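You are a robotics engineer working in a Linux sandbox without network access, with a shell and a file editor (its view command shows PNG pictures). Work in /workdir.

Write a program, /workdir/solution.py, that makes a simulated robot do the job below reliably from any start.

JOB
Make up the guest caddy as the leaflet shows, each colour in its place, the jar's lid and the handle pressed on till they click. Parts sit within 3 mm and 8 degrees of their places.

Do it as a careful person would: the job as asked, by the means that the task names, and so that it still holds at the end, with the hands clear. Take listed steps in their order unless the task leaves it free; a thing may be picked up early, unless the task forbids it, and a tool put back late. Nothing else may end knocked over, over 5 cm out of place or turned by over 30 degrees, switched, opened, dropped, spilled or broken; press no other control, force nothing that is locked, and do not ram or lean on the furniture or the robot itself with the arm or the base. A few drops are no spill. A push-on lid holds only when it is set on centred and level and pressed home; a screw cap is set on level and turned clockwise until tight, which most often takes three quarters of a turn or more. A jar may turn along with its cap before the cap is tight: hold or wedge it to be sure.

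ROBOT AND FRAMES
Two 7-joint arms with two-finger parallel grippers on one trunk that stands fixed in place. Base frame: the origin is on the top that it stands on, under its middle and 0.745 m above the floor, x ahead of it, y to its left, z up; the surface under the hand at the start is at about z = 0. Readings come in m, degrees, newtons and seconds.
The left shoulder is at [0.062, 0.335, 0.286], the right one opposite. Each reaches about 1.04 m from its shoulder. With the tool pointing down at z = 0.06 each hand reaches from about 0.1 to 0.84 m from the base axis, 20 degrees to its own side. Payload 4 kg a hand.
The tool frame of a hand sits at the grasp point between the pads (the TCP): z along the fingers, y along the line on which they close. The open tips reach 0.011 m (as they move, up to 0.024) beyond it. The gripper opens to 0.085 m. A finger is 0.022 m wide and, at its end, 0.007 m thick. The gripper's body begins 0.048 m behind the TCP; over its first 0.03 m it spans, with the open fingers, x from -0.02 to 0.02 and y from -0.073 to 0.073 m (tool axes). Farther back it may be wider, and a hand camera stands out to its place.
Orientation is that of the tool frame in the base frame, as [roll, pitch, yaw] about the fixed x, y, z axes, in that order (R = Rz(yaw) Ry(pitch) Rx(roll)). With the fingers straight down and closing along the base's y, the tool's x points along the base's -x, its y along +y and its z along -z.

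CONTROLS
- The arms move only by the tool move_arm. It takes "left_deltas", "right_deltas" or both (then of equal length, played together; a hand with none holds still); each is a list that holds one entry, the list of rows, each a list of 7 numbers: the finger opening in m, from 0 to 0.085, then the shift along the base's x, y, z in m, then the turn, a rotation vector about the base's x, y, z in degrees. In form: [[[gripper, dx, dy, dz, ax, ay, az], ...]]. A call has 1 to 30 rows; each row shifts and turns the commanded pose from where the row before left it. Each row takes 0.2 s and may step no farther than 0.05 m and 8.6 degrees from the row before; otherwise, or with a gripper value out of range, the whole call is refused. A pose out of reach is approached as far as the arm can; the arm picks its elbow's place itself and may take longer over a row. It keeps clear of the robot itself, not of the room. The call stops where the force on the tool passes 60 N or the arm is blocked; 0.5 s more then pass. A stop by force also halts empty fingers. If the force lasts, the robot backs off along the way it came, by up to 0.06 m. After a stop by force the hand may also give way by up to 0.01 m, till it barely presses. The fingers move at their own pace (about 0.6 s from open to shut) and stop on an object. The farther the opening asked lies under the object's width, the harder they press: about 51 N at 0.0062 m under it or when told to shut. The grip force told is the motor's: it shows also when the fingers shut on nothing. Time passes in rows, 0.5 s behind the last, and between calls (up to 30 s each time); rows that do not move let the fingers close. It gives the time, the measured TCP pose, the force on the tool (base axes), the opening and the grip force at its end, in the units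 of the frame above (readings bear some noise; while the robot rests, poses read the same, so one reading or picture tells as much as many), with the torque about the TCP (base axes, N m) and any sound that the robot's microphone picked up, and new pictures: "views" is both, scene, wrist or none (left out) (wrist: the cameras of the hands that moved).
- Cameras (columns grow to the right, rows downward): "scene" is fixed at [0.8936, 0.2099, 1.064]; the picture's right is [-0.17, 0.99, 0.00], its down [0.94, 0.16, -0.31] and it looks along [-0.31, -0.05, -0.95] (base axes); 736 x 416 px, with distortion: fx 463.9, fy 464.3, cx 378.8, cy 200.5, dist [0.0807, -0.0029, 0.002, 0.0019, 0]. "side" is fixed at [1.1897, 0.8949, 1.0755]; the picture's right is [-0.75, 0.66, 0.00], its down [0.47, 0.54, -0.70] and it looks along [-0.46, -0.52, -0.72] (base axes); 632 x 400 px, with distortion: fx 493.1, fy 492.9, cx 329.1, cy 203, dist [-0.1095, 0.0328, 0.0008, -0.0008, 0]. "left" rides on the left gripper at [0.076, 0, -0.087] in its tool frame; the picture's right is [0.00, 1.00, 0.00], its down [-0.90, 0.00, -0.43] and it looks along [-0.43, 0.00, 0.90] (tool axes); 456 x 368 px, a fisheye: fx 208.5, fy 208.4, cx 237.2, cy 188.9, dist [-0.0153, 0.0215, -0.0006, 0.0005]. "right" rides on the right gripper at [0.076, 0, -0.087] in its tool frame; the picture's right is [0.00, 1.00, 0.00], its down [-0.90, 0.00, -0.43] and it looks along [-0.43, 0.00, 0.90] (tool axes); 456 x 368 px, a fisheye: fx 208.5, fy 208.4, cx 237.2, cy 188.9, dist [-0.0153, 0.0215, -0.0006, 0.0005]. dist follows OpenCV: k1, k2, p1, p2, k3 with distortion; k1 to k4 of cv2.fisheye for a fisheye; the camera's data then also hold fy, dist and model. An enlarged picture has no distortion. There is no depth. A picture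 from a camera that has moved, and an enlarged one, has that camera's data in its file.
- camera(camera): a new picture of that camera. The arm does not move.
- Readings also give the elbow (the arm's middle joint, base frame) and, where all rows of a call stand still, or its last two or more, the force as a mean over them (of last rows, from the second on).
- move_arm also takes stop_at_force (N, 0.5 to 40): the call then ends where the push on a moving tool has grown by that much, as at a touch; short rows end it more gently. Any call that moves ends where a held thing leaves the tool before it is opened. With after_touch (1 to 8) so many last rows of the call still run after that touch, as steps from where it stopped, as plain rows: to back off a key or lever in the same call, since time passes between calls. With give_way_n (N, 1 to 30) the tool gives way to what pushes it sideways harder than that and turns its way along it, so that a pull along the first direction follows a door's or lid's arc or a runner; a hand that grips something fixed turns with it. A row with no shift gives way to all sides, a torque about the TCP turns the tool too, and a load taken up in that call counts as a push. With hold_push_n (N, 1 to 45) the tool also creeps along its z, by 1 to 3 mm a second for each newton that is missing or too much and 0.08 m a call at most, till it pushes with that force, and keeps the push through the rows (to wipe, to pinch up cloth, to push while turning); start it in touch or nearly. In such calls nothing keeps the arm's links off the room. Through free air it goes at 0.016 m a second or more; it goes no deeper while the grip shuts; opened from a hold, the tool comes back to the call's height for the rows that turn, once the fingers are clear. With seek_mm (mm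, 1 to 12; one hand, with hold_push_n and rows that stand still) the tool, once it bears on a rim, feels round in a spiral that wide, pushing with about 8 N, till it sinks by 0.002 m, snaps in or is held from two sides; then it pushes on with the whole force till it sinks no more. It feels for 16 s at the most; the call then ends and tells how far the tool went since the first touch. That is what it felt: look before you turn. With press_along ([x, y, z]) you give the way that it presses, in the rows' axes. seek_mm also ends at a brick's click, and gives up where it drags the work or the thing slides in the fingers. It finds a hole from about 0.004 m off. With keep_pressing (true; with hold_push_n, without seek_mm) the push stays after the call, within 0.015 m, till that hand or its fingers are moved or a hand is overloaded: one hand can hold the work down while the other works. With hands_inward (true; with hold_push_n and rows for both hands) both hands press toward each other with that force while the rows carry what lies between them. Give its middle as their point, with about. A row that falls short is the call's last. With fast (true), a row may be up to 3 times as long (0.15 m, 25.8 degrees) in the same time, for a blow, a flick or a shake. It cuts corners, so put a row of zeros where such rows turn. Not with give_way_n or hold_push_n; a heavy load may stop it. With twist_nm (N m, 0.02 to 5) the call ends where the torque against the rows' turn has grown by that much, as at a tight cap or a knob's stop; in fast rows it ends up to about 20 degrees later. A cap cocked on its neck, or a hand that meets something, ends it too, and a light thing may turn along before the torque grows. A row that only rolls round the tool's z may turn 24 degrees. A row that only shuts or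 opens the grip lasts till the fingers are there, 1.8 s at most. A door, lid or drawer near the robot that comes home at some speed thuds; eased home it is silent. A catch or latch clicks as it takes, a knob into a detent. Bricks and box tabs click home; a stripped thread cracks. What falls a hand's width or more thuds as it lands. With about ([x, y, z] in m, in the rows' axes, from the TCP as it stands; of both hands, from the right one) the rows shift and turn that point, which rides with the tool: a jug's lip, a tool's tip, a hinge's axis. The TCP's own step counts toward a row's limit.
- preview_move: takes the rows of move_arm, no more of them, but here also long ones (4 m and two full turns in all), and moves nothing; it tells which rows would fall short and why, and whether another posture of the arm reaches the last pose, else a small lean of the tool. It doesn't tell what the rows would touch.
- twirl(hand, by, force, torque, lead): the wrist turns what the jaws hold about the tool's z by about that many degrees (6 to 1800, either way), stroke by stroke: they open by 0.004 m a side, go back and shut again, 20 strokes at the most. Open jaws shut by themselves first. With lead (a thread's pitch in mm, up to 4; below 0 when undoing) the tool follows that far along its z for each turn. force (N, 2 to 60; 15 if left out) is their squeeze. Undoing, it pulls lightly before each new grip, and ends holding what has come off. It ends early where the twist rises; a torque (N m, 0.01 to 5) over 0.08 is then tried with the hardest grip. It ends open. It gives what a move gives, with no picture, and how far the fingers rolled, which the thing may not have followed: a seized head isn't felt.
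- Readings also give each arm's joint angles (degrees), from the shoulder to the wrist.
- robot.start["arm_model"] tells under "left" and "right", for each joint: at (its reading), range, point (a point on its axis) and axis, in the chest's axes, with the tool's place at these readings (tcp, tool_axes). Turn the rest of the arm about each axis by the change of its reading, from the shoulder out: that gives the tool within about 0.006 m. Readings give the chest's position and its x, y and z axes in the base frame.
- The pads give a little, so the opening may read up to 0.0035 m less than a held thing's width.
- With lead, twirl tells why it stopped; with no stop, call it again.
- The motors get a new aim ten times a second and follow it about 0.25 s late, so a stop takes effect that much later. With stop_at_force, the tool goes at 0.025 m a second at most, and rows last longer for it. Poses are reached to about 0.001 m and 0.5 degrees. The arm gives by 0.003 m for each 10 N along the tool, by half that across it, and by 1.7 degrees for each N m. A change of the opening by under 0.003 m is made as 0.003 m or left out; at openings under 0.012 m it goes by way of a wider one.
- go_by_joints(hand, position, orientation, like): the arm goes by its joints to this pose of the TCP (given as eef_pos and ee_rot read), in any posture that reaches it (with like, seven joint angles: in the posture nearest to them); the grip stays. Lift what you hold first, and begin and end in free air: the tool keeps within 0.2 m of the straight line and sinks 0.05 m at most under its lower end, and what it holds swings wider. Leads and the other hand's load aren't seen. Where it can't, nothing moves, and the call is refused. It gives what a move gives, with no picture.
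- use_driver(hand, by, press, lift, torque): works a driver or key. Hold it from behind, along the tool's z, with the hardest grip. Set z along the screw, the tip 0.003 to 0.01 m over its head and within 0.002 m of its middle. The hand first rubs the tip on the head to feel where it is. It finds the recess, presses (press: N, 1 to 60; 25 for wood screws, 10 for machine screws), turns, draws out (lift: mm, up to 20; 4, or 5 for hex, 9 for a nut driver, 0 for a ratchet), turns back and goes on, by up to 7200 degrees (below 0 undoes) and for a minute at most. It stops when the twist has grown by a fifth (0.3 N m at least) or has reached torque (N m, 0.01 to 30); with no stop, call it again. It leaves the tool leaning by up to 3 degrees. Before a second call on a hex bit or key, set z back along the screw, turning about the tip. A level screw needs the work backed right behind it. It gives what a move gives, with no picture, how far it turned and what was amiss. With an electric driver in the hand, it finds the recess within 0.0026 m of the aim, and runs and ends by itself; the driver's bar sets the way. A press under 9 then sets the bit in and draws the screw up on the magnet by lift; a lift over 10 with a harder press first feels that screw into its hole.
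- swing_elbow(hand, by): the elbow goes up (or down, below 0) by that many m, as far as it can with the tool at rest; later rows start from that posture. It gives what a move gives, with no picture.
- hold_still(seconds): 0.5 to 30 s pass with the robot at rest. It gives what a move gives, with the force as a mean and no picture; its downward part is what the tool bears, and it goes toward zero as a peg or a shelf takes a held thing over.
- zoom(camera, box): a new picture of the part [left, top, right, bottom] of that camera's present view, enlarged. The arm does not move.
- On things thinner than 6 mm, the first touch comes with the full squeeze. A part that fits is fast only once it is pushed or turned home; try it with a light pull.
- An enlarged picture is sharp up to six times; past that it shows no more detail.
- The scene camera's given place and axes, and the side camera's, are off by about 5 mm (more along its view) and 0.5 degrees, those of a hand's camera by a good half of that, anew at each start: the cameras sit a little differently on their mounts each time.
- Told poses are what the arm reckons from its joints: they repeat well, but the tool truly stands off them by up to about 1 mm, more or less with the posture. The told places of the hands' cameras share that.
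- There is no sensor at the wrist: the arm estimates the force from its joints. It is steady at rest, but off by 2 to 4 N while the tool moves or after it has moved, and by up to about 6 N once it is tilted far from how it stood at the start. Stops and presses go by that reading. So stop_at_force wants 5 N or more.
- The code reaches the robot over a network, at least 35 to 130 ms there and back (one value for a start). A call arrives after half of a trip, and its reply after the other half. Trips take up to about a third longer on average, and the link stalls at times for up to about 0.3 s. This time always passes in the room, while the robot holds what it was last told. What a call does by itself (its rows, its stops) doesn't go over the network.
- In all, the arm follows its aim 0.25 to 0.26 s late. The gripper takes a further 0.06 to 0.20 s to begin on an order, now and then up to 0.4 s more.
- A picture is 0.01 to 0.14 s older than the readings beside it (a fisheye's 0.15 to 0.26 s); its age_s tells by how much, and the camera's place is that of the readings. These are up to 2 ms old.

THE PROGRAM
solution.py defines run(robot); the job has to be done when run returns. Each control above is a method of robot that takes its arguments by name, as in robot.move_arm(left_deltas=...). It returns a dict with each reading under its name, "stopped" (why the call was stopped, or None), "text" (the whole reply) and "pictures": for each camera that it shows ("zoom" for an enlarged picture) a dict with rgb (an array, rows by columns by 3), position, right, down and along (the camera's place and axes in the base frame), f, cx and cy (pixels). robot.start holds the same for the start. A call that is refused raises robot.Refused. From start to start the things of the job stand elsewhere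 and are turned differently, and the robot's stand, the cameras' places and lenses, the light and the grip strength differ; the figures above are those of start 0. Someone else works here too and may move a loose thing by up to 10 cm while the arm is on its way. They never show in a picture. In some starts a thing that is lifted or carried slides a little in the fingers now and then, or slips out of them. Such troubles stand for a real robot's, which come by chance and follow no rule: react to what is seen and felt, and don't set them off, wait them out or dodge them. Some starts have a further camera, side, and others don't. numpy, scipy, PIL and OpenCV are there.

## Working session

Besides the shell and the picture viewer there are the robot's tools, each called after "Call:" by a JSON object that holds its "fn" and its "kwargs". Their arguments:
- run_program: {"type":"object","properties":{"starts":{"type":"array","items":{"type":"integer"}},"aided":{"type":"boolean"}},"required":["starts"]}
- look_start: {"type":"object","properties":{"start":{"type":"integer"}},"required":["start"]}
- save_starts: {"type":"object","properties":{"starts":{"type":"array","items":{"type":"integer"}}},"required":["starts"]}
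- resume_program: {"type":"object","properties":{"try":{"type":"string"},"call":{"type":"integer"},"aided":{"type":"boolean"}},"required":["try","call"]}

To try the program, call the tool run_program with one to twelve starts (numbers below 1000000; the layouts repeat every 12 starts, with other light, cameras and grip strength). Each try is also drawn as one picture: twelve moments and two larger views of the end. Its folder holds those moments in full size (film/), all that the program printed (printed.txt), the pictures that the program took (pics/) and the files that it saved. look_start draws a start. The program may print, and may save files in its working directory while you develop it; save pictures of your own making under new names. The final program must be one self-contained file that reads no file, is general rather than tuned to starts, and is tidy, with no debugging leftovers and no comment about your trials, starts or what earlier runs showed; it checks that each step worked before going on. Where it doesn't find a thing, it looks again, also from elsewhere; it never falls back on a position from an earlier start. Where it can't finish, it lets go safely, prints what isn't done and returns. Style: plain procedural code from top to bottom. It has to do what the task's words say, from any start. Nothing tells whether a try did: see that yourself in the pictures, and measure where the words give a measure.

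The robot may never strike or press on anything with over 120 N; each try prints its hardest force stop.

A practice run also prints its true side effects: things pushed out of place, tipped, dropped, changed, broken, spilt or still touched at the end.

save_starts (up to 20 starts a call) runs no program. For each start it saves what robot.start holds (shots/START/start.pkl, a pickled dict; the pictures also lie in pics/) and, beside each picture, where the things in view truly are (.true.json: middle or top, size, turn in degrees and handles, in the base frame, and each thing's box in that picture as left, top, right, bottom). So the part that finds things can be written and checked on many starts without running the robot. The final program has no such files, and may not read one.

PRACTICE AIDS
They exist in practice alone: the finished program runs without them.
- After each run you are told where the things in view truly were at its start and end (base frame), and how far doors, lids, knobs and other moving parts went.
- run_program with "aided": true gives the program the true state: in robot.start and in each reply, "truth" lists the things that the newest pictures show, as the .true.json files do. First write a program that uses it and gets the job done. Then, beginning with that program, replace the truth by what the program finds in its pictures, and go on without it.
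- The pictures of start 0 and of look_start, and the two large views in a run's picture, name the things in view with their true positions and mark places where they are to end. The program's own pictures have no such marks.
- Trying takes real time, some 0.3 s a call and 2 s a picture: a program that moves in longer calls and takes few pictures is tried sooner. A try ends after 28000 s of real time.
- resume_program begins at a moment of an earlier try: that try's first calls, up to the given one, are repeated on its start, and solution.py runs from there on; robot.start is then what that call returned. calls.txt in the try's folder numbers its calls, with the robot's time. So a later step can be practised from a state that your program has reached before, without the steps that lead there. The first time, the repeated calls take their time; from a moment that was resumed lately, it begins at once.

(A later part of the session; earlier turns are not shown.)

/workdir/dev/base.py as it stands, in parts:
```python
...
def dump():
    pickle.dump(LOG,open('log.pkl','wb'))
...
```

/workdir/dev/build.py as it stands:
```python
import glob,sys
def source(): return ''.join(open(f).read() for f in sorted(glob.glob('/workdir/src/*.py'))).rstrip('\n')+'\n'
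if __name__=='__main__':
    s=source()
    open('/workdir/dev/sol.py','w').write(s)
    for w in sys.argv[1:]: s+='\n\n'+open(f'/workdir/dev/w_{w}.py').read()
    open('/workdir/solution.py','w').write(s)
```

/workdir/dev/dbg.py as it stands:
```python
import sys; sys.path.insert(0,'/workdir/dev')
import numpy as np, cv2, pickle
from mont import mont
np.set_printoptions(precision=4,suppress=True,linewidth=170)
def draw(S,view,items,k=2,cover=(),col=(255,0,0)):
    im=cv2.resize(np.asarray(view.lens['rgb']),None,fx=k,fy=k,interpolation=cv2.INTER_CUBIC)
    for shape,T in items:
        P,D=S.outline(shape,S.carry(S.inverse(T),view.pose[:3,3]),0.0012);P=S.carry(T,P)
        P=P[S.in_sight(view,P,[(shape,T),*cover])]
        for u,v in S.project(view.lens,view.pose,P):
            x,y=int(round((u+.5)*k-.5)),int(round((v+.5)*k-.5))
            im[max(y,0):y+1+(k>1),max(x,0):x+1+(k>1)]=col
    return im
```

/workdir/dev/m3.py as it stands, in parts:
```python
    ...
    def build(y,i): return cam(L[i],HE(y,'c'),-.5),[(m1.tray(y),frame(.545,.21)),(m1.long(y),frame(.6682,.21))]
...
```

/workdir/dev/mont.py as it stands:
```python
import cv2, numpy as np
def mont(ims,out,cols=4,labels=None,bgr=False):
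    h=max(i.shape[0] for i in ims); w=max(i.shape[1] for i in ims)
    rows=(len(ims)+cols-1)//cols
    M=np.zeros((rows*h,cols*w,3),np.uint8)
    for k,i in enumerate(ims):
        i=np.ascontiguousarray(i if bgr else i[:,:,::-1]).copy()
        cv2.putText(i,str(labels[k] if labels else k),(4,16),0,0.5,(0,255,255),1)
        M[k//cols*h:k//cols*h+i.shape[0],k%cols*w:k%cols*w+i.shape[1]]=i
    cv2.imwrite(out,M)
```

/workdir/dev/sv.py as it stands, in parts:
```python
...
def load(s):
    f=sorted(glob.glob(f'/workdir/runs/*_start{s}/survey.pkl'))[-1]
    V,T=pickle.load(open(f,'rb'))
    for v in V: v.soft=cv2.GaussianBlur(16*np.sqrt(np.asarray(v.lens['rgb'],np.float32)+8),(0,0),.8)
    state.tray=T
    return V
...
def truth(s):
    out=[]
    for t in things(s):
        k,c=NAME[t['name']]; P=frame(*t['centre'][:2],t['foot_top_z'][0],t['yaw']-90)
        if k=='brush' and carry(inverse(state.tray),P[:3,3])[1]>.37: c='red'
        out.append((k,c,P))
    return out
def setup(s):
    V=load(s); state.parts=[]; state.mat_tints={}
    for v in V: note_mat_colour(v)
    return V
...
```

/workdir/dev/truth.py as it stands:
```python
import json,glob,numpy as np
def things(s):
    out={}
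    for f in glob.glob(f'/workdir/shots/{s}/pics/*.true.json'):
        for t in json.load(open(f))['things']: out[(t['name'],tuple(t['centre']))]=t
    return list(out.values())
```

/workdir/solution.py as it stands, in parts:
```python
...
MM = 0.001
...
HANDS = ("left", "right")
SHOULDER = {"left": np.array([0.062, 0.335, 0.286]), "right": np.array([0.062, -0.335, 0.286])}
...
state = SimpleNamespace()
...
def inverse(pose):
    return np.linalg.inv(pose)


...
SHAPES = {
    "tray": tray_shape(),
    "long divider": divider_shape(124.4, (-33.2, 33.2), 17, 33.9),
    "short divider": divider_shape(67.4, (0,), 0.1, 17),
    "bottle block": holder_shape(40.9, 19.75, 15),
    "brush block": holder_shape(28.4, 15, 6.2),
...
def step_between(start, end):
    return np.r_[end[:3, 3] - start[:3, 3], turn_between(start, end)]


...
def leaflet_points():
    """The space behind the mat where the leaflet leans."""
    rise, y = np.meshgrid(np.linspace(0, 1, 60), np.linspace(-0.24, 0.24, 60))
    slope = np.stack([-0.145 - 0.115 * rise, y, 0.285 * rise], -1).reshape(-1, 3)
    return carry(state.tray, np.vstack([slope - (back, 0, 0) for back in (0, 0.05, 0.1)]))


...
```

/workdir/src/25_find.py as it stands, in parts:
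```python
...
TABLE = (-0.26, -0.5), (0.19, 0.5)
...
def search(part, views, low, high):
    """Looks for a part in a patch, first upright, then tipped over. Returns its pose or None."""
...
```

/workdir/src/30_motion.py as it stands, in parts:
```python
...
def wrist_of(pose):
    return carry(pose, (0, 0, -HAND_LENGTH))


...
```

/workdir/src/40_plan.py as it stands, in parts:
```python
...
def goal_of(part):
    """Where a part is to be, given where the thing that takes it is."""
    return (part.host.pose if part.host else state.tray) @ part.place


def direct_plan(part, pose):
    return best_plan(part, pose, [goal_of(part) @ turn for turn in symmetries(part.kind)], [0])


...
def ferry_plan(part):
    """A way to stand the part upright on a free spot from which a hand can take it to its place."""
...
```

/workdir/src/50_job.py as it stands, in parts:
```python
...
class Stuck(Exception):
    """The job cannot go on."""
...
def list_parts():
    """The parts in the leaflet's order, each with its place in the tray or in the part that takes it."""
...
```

```bash
cd /workdir; cat > dev/w_log.py <<'EOF'
import sys, os, pickle, time, traceback
sys.path.insert(0, '/workdir/dev')
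import dbg
cv2.setNumThreads(1)
np.set_printoptions(precision=2, suppress=True, linewidth=200)
_S = SimpleNamespace(calls=0, pics=0, f=None, t0=time.time(), part='')
def note(*a):
    if _S.f is None: _S.f = open('log.txt', 'w')
    print(f'[{_S.calls}]', *[round(float(x), 4) if isinstance(x, (float, np.floating)) else x for x in a], file=_S.f, flush=True)
_KNOWN = ('time', 'left', 'right', 'chest')
class _Proxy:
    def __init__(s, r): s.r = r; s.start = r.start; s.Refused = r.Refused
    def __getattr__(s, n):
        def call(**k):
            o = getattr(s.r, n)(**k); _S.calls += 1
            if n not in ('zoom', 'camera', 'preview_move'):
                extra = [l for l in o['text'].split('\n') if not l.startswith(_KNOWN)]
                if extra: note('  !', n, extra)
                for h in HANDS:
                    if hasattr(state, 'tray'):
                        e = np.array(o[h + '_elbow']); p = np.eye(4); p[:3, :3] = Rotation.from_euler('xyz', o[h + '_ee_rot'], degrees=True).as_matrix(); p[:3, 3] = o[h + '_eef_pos']
                        t = np.linspace(0, 1, 15)[:, None]; pts = np.vstack([SHOULDER[h] + t * (e - SHOULDER[h]), e + t * (wrist_of(p) - e)])
                        d = cKDTree(leaflet_points()[:3600]).query(pts)[0].min()
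                        if d < .075: note('  arm near leaflet', h, d, o[h + '_joint angles'])
            return o
        return call
_fit = fit
def fit(shape, pose, views, doubt, axes=None, cover=()):
    T, s = _fit(shape, pose, views, doubt, axes, cover)
    if len(views) == 1 and sys._getframe(2).f_code.co_name != 'search':
        name = [k for k, v in SHAPES.items() if v is shape] or ['?']
        who = sys._getframe(1).f_code.co_name
        who = sys._getframe(3).f_code.co_name if who == 'judge' else who
        os.makedirs('fits', exist_ok=True); _S.pics += 1
        me = SimpleNamespace(outline=outline, carry=carry, inverse=inverse, in_sight=in_sight, project=project)
        cv2.imwrite(f'fits/{_S.pics:03d}.jpg', dbg.draw(me, views[0], [(shape, T)], 1, cover)[:, :, ::-1])
        v = views[0]; pickle.dump((name[0], pose, {**vars(v), 'soft': None, 'lens': {**v.lens, 'rgb': cv2.imencode('.png', np.asarray(v.lens['rgb']))[1]}}, doubt, axes, cover, T), open(f'fits/{_S.pics:03d}.pkl', 'wb'))
        d = step_between(np.eye(4), inverse(axes) @ T @ inverse(pose) @ axes) if axes is not None else step_between(inverse(state.tray) @ pose, inverse(state.tray) @ T)
        note('   fit', _S.pics, who, name[0], round(s, 2), d / (MM, MM, MM, 1, 1, 1))
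    return T, s
_step = do_step
def do_step(part):
    pickle.dump({k: v for k, v in vars(state).items() if k not in ('robot', 'now')}, open(f'state_{state.parts.index(part):02d}_call{_S.calls}.pkl', 'wb'))
    if state.parts.index(part) >= STOP: raise Stuck('stop')
    note('STEP', part.name, 't', state.now['time'], 'real', round(time.time() - _S.t0))
    _step(part)
    note('DONE', part.name, step_between(part.place, inverse(part.host.pose if part.host else state.tray) @ part.pose) / (MM, MM, MM, 1, 1, 1))
STOP = 99
RESUME = None
_run = run
def run(robot):
    global survey
    if RESUME:
        saved = pickle.load(open(RESUME, 'rb'))
        first = pickle.load(open(os.path.dirname(RESUME) + '/first.pkl', 'rb'))
        now = dict(robot.start); p = _Proxy(robot); p.start = first
        def survey():
            vars(state).update(saved); state.now = first | now
    else:
        p = _Proxy(robot); pickle.dump(dict(robot.start), open('first.pkl', 'wb'))
    try: _run(p)
    except Exception:
        note(traceback.format_exc()); raise
    finally: note('END real', round(time.time() - _S.t0))
EOF
cat > dev/mk.sh <<'EOF'
#!/bin/bash
# mk.sh [python statements appended]
cd /workdir; python3 dev/build.py log; for a in "$@"; do echo "$a" >> solution.py; done; python3 -m pyflakes solution.py 2>/dev/null | grep -v redefinition | head; python3 -c "import ast;ast.parse(open('solution.py').read())"
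EOF
cat > dev/fits.py <<'EOF'
import sys,cv2,glob
from mont import mont
d=sorted(glob.glob('/workdir/runs/'+sys.argv[1]))[-1]; ids=[]
for a in sys.argv[2:]:
    ids+=list(range(int(a.split('-')[0]),int(a.split('-')[-1])+1))
ims=[cv2.imread(f'{d}/fits/{i:03d}.jpg') for i in ids]; ids=[i for i,m in zip(ids,ims) if m is not None]
ims=[m if m.shape[1]<=456 else cv2.resize(m,None,fx=456/m.shape[1],fy=456/m.shape[1],interpolation=cv2.INTER_AREA) for m in ims if m is not None]
mont(ims,'/workdir/dev/a.png',min(4,len(ims)),ids,bgr=True)
EOF
chmod +x dev/mk.sh; dev/mk.sh "STOP=7"
cd dev; cat > t_plan.py <<'EOF'
from sv import *
import sys
cv2.setNumThreads(1)
for s in map(int,sys.argv[1:]):
    V=setup(s); views=[v for v in V if v.camera=='scene'][1:4]; state.parts=list_parts(); state.stands=[]; state.working=None; t0=time.time()
    try: poses=pickle.load(open(f'poses{s}.pkl','rb'))
    except Exception:
        for p in state.parts[-1:]+state.parts[:-1]: p.pose=search(p,views,*TABLE)
        for kind in ("short divider", "bottle block"):
            first, second = [part for part in state.parts if part.kind == kind]
            if second.pose is not None and (inverse(state.tray) @ (first.pose - second.pose))[1, 3] > 0: first.pose, second.pose = second.pose, first.pose
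        poses=[p.pose for p in state.parts]; pickle.dump(poses,open(f'poses{s}.pkl','wb'))
        TT=truth(s)
        for p in state.parts:
            d=[np.linalg.norm((p.pose-T)[:3,3])*1e3 for a,b,T in TT if (a,b)==(p.kind,p.colour)] if p.pose is not None else [999]
            if d and min(d)>5: print('  off',p.name,min(d))
    for p,q in zip(state.parts,poses): p.pose=q
    print('start',s,round(time.time()-t0),end=': '); t0=time.time()
    for p in state.parts:
        a=direct_plan(p,p.pose)
        if not a:
            f=ferry_plan(p)
            if f: print(f'[{f.hand[0]} lean{np.degrees(np.arccos(-f.grasp[2,2])):.0f} {f.merit:.1f} {np.round((inverse(state.tray)@f.goal)[:2,3]*1e3)}]',end=''); a=direct_plan(p,f.goal)
        print(p.name[:3]+p.name[-2:],f'{a.hand[0]}{a.width*1e3:.0f}:{a.merit:.0f}' if a else 'NONE',end=' ')
        if a: state.working=a.hand
        p.pose=goal_of(p)
    print(round(time.time()-t0),flush=True)
EOF
export OMP_NUM_THREADS=1 OPENBLAS_NUM_THREADS=1; python3 t_plan.py 0 1 2 3 4 5 > o1.txt 2>&1 & python3 t_plan.py 6 7 8 9 11 > o2.txt 2>&1; wait; cat o1.txt o2.txt
```

```text
start 0 33: loner l6:15 lefer l6:14 riger l6:16 lefck l58:16 rigck l58:16 toock l58:16 [r lean0 14.6 [  -0. -240.]]soash l82:16 grele r27:15 yelle l27:14 [r lean0 14.9 [  40. -200.]]blule l27:16 pinle l27:15 teash l9:16 redsh l9:16 jarar l55:14 [r lean0 14.2 [ -40. -220.]]soaap l62:15 jarid l55:15 oraon l55:16 whion l55:16 hanle l18:15 3
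start 1 33: loner l6:15 lefer l6:14 riger l6:16 lefck l58:16 rigck l58:16 [r lean0 15.2 [ -60. -220.]]toock l58:16 [r lean0 15.2 [ -60. -220.]]soash l82:16 grele r27:15 yelle l27:15 blule l27:16 pinle l27:15 teash l9:16 redsh l9:16 jarar l55:14 [r lean0 14.2 [ -40. -220.]]soaap l62:15 jarid l55:15 oraon l55:16 whion l55:16 hanle l18:15 2
start 2 31: loner r6:15 lefer r6:15 riger l6:15 lefck l58:16 rigck l58:11 toock l58:16 soash l82:16 grele l27:15 [l lean15 15.4 [  40. -200.]]yelle l27:16 blule l27:16 pinle l27:16 teash l9:16 redsh l9:15 jarar l55:14 soaap r62:14 jarid l55:14 [l lean15 12.8 [  -0. -220.]]oraon l55:16 whion l55:16 hanle l18:15 3
start 3 33: loner l6:15 lefer l6:15 riger l6:15 lefck l58:16 rigck l58:16 toock l58:16 soash l82:16 grele r27:15 yelle l27:15 blule l27:15 [r lean0 14.9 [  40. -200.]]pinle l27:15 teash l9:16 redsh l9:16 jarar l55:14 [r lean0 14.6 [ -40. -220.]]soaap l62:15 jarid l55:15 oraon l55:16 whion l55:16 hanle l18:15 3
start 4 32: loner l6:15 lefer l6:15 riger NONE lefck l58:16 rigck l58:16 toock l58:15 soash l82:16 [l lean15 15.5 [ -40. -200.]]grele l27:16 yelle l27:16 [r lean0 15.3 [ -40. -200.]]blule l27:16 pinle l27:15 teash l9:16 redsh l9:16 jarar l55:14 [r lean0 14.4 [ -40. -220.]]soaap l62:15 jarid l55:15 oraon l55:16 whion l55:16 hanle l18:15 5
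start 5 32: loner r6:15 lefer r6:16 riger l6:14 lefck l58:16 rigck l58:16 toock l58:16 soash l82:16 grele l27:15 yelle l22:14 blule l27:16 [l lean15 15.4 [ -40. -200.]]pinle l27:16 teash l9:16 redsh l9:15 jarar l55:14 soaap r62:14 [l lean15 12.4 [ -40. -220.]]jarid r55:16 oraon l55:15 whion l55:16 hanle l18:15 4
  off teal toothbrush 999
start 6 33: loner r6:15 lefer r6:15 riger l6:14 lefck l58:16 rigck l58:16 [l lean0 14.8 [ 20. 220.]]toock l58:16 [l lean0 14.7 [  20. -220.]]soash l82:16 grele l27:16 yelle l27:15 blule l27:15 pinle l27:16 Traceback (most recent call last):
  File "/workdir/dev/t_plan.py", line 20, in <module>
    a=direct_plan(p,p.pose)
  File "/workdir/dev/sol.py", line 958, in direct_plan
    return best_plan(part, pose, [goal_of(part) @ turn for turn in symmetries(part.kind)], [0])
  File "/workdir/dev/sol.py", line 940, in best_plan
    taking, opening = max((remembered(hand, pose @ grasp, width, min(OPEN, width + play)) + 150 * play,
                      ~~~^^^^^^^^^^^^^^^^^^^^^^^^^^^^^^^^^^^^^^^^^^^^^^^^^^^^^^^^^^^^^^^^^^^^^^^^^^^^^^
                           min(OPEN, width + play)) for play in (6 * MM, 13 * MM))
                           ^^^^^^^^^^^^^^^^^^^^^^^^^^^^^^^^^^^^^^^^^^^^^^^^^^^^^^^
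  File "/workdir/dev/sol.py", line 940, in <genexpr>
    taking, opening = max((remembered(hand, pose @ grasp, width, min(OPEN, width + play)) + 150 * play,
                                            ~~~~~^~~~~~~
ValueError: matmul: Input operand 0 does not have enough dimensions (has 0, gufunc core with signature (n?,k),(k,m?)->(n?,m?) requires 1)
```

Call:
{"fn": "run_program", "kwargs": {"starts": [0]}}

```text
start 0: the program ran to its end; ended at 372 s after 184 calls; force stops 0; side effects: none; picture: runs/010_start0/film.png
truly, at the start (base frame, m): long divider middle [0.668, 0.21, 0.029], turned 90.0 degrees; short divider middle [0.605, -0.045, 0.029], turned 90.0 degrees; short divider middle [0.605, 0.465, 0.029], turned 90.0 degrees; bottle block middle [0.437, 0.005, 0.034], turned 90.0 degrees; bottle block middle [0.437, 0.415, 0.034], turned 90.0 degrees; toothbrush block middle [0.437, -0.095, 0.034], turned 90.0 degrees; soap dish middle [0.667, -0.11, 0.034], turned 174.0 degrees; lavender soap middle [0.665, -0.03, 0.023], turned 90.0 degrees; travel shampoo bottle middle [0.562, -0.194, 0.054], turned 146.0 degrees; travel conditioner bottle middle [0.688, 0.553, 0.054], turned 137.0 degrees; travel body wash bottle middle [0.644, -0.179, 0.054], turned -74.0 degrees; travel lotion bottle middle [0.492, -0.188, 0.054], turned -65.0 degrees; travel toothbrush middle [0.428, 0.554, 0.076], turned 90.0 degrees; travel toothbrush middle [0.478, 0.602, 0.076], turned 90.0 degrees; bath cap carton middle [0.437, 0.502, 0.047], turned 90.0 degrees; nail kit carton middle [0.522, 0.406, 0.047], turned 90.0 degrees
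truly, at the end (base frame, m): long divider middle [0.545, 0.21, 0.035], turned 90.0 degrees; short divider middle [0.545, 0.177, 0.035], turned -180.0 degrees; short divider middle [0.545, 0.243, 0.035], turned 0.0 degrees; bottle block middle [0.512, 0.132, 0.04], turned 90.0 degrees; bottle block middle [0.512, 0.29, 0.04], turned -90.0 degrees; toothbrush block middle [0.513, 0.21, 0.04], turned 90.0 degrees; soap dish middle [0.667, -0.11, 0.034], turned 174.0 degrees; lavender soap middle [0.665, -0.03, 0.023], turned 90.0 degrees; travel shampoo bottle middle [0.562, -0.194, 0.054], turned 146.0 degrees; travel conditioner bottle middle [0.688, 0.553, 0.054], turned 137.0 degrees; travel body wash bottle middle [0.644, -0.179, 0.054], turned -74.0 degrees; travel lotion bottle middle [0.492, -0.188, 0.054], turned -65.0 degrees; travel toothbrush middle [0.428, 0.554, 0.076], turned 90.0 degrees; travel toothbrush middle [0.478, 0.602, 0.076], turned 90.0 degrees; bath cap carton middle [0.437, 0.502, 0.047], turned 90.0 degrees; nail kit carton middle [0.522, 0.406, 0.047], turned 90.0 degrees
Not done: no way to take it
```

```bash
cd /workdir; grep -v found runs/010_start0/log.txt | cut -c1-220; cd dev; python3 fits.py 010_start0 26-37
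```

```text
[4]    fit 1 see_tray tray 0.95 [ -4.27  -0.38 -13.51   0.16  -0.16  -2.82]
[17]    fit 2 true_hand_camera tray 0.93 [ 5.06 -9.12 -1.78  0.21  0.14 -0.22]
[17]    fit 3 true_hand_camera tray 0.93 [ 3.62 -8.75 -1.91  0.06 -0.14 -0.14]
[17]    fit 4 true_hand_camera tray 0.91 [ 4.98 -8.24 -2.12 -0.12 -0.03 -0.1 ]
[17]    fit 5 true_hand_camera tray 0.95 [ 5.33 -8.38 -2.49  0.06  0.25 -0.13]
[17]    fit 6 true_hand_camera tray 0.94 [ 0.26 -0.04 -0.12  0.05  0.05 -0.04]
[17]    fit 7 true_hand_camera tray 0.92 [-0.29  0.09 -0.16  0.03  0.01 -0.01]
[17]    fit 8 true_hand_camera tray 0.91 [ 0.26 -0.33 -0.3   0.01  0.    0.01]
[17]    fit 9 true_hand_camera tray 0.96 [ 0.01  0.16 -0.29  0.06  0.06  0.01]
[17]    fit 10 true_hand_camera tray 0.94 [ 0.24 -0.01 -0.11  0.02  0.03 -0.02]
[17]    fit 11 true_hand_camera tray 0.92 [-0.24  0.09 -0.15  0.03  0.02 -0.01]
[17]    fit 12 true_hand_camera tray 0.91 [ 0.24 -0.29 -0.22  0.01  0.    0.  ]
[17]    fit 13 true_hand_camera tray 0.95 [-0.03  0.16 -0.18  0.05  0.03  0.01]
[31]    fit 14 true_hand_camera tray 0.96 [-1.12 -5.01  1.91 -0.12  0.08  0.04]
[31]    fit 15 true_hand_camera tray 0.91 [-3.34  0.83  2.06  0.11  0.07  0.03]
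[31]    fit 16 true_hand_camera tray 0.89 [ 0.78  2.49  1.53  0.09 -0.05  0.06]
[31]    fit 17 true_hand_camera tray 0.94 [ 3.37 -2.53  1.76 -0.01 -0.02  0.02]
[31]    fit 18 true_hand_camera tray 0.96 [ 0.02 -0.3  -0.06 -0.03  0.03  0.01]
[31]    fit 19 true_hand_camera tray 0.91 [0.08 0.14 0.02 0.02 0.01 0.01]
[31]    fit 20 true_hand_camera tray 0.89 [-0.07 -0.13 -0.11  0.02 -0.02  0.02]
[31]    fit 21 true_hand_camera tray 0.94 [-0.1   0.2  -0.06  0.02  0.02 -0.01]
[31]    fit 22 true_hand_camera tray 0.96 [ 0.   -0.25 -0.15 -0.01  0.02  0.  ]
[31]    fit 23 true_hand_camera tray 0.91 [ 0.08  0.13 -0.09  0.01  0.01  0.  ]
[31]    fit 24 true_hand_camera tray 0.9 [-0.04 -0.09 -0.13  0.01 -0.01  0.02]
[31]    fit 25 true_hand_camera tray 0.94 [-0.09  0.2  -0.08  0.02  0.02 -0.01]
[34]    fit 26 see_tray tray 0.96 [ -4.86   9.82 -13.33   0.18  -0.18   0.31]
[37] STEP long divider t 84.7 real 109
[37] plan long divider True left 0.006 0.019 14.8877
[41]    fit 27 take long divider 1.0 [-1.51 -0.28 -0.26  0.1  -0.03  0.02]
[51]    fit 28 measure_in_hand long divider 0.98 [ 0.31 -0.26  0.17  0.03  0.11 -0.06]
[52]    fit 29 measure_host tray 0.92 [ 0.02 -0.09  0.39  0.02  0.01  0.01]
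[58]   ! move_arm ["stopped in row 16 (left hand): the force on the tool changed by as much as was asked; the commanded pose now lies on the row's line, as far along as the tool got"]
[58] put long divider stop stopped in row 16 (left hand): the force on the tool changed by as much as was asked; the commanded pose now lies on the row's line, as far along as the tool got short 1.1793 off [ 0.15 -0.05  
[62]    fit 30 let_go long divider 0.99 [-0.24  0.34 -0.17  0.2   0.33 -0.11]
[62] DONE long divider [-0.17  0.19  1.01  0.06  0.46  0.08]
[62] STEP left short divider t 157.6 real 180
[62] plan left short divider True left 0.006 0.019 14.007
[65]    fit 31 take short divider 1.0 [-1.02  0.69  0.06 -0.05  0.57  0.01]
[77]    fit 32 measure_in_hand short divider 1.0 [ 0.34  0.34 -0.03 -0.34  0.28  0.33]
[78]    fit 33 measure_host tray 0.89 [ 0.14  0.46  0.47  0.04 -0.    0.02]
[84]   ! move_arm ["stopped in row 20 (left hand): the force on the tool changed by as much as was asked; the commanded pose now lies on the row's line, as far along as the tool got"]
[84] put left short divider stop stopped in row 20 (left hand): the force on the tool changed by as much as was asked; the commanded pose now lies on the row's line, as far along as the tool got short 0.8855 off [ 0.4  -
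[88]    fit 34 let_go short divider 1.0 [ 0.22  0.2   0.11 -0.47 -0.12  0.02]
[88] DONE left short divider [ 0.79 -0.15  1.08 -0.34 -0.36  0.34]
[88] STEP right short divider t 197.0 real 231
[88] plan right short divider True left 0.006 0.019 15.7298
[91]    fit 35 take short divider 1.0 [-1.06 -0.9   0.06  0.09  0.2  -0.08]
[98]    fit 36 measure_in_hand short divider 1.0 [ 0.59  0.31 -0.21 -0.25  0.1   0.25]
[99]    fit 37 measure_host tray 0.91 [-0.11 -0.4  -0.3   0.01 -0.   -0.  ]
[103]   ! move_arm ["stopped in row 20 (left hand): the force on the tool changed by as much as was asked; the commanded pose now lies on the row's line, as far along as the tool got"]
[103] put right short divider stop stopped in row 20 (left hand): the force on the tool changed by as much as was asked; the commanded pose now lies on the row's line, as far along as the tool got short 1.0405 off [ 0.08
[107]    fit 38 let_go short divider 1.0 [ 0.09 -0.28  0.2  -0.28 -0.1   0.25]
[107] DONE right short divider [   0.16   -0.38    1.24    0.15   -0.63 -179.75]
[107] STEP left bottle block t 228.3 real 272
[107] plan left bottle block True left 0.058 0.071 11.6419
[110]    fit 39 take bottle block 0.86 [ 0.27  0.29 -0.85  0.21  0.11 -0.11]
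[119]    fit 40 measure_in_hand bottle block 0.79 [-0.07 -0.25 -0.44  0.09 -0.09  0.14]
[120]    fit 41 measure_host tray 0.93 [ 0.24  0.88  0.28  0.01 -0.01  0.08]
[126] put left bottle block stop None short 0.6325 off [ 0.21 -0.25  0.63 -0.09  0.02 -0.36] [1.9, -0.5, 0.3]
[130]    fit 42 let_go bottle block 0.79 [-0.    0.26 -0.43  0.21  0.04 -0.03]
[130] DONE left bottle block [ 0.18 -0.08  0.2   0.13  0.06 -0.4 ]
[130] STEP right bottle block t 263.7 real 318
[130] plan right bottle block True left 0.058 0.071 12.9272
[134]    fit 43 take bottle block 0.88 [-0.03 -1.34 -1.04 -0.08  0.02  0.45]
[147]    fit 44 measure_in_hand bottle block 0.79 [-0.74 -0.13 -0.33  0.01 -0.29  0.08]
[148]    fit 45 measure_host tray 0.91 [-0.17 -0.66 -0.52  0.01  0.01 -0.04]
[154]   ! move_arm ["stopped in row 19 (left hand): the force on the tool changed by as much as was asked; the commanded pose now lies on the row's line, as far along as the tool got"]
[154] put right bottle block stop stopped in row 19 (left hand): the force on the tool changed by as much as was asked; the commanded pose now lies on the row's line, as far along as the tool got short 0.3992 off [ 0.64 
[158]    fit 46 let_go bottle block 0.78 [ 0.32 -0.28  0.15  0.08  0.04 -0.04]
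[158] DONE right bottle block [  0.91   0.11   0.55   0.15  -0.39 179.59]
[158] STEP toothbrush block t 311.9 real 387
[158] plan toothbrush block True left 0.058 0.071 10.2392
[161]    fit 47 take brush block 0.9 [ 0.25  0.62 -0.56  0.19  0.03  0.06]
[171]    fit 48 measure_in_hand brush block 0.87 [ 0.6  -0.48  0.11  0.32 -0.48 -0.02]
[172]    fit 49 measure_host tray 0.91 [ 0.16  0.23  0.05  0.01 -0.   -0.  ]
[178] put toothbrush block stop None short 1.0056 off [ 0.72 -0.11  1.01 -0.24  0.   -0.08] [-0.2, -0.1, 3.8]
[182]    fit 50 let_go brush block 0.84 [ 0.15  0.68 -0.21  1.    0.02  0.1 ]
[182] DONE toothbrush block [0.86 0.34 0.8  0.75 0.02 0.02]
[182] STEP soap dish t 349.0 real 439
[184] END real 469
```

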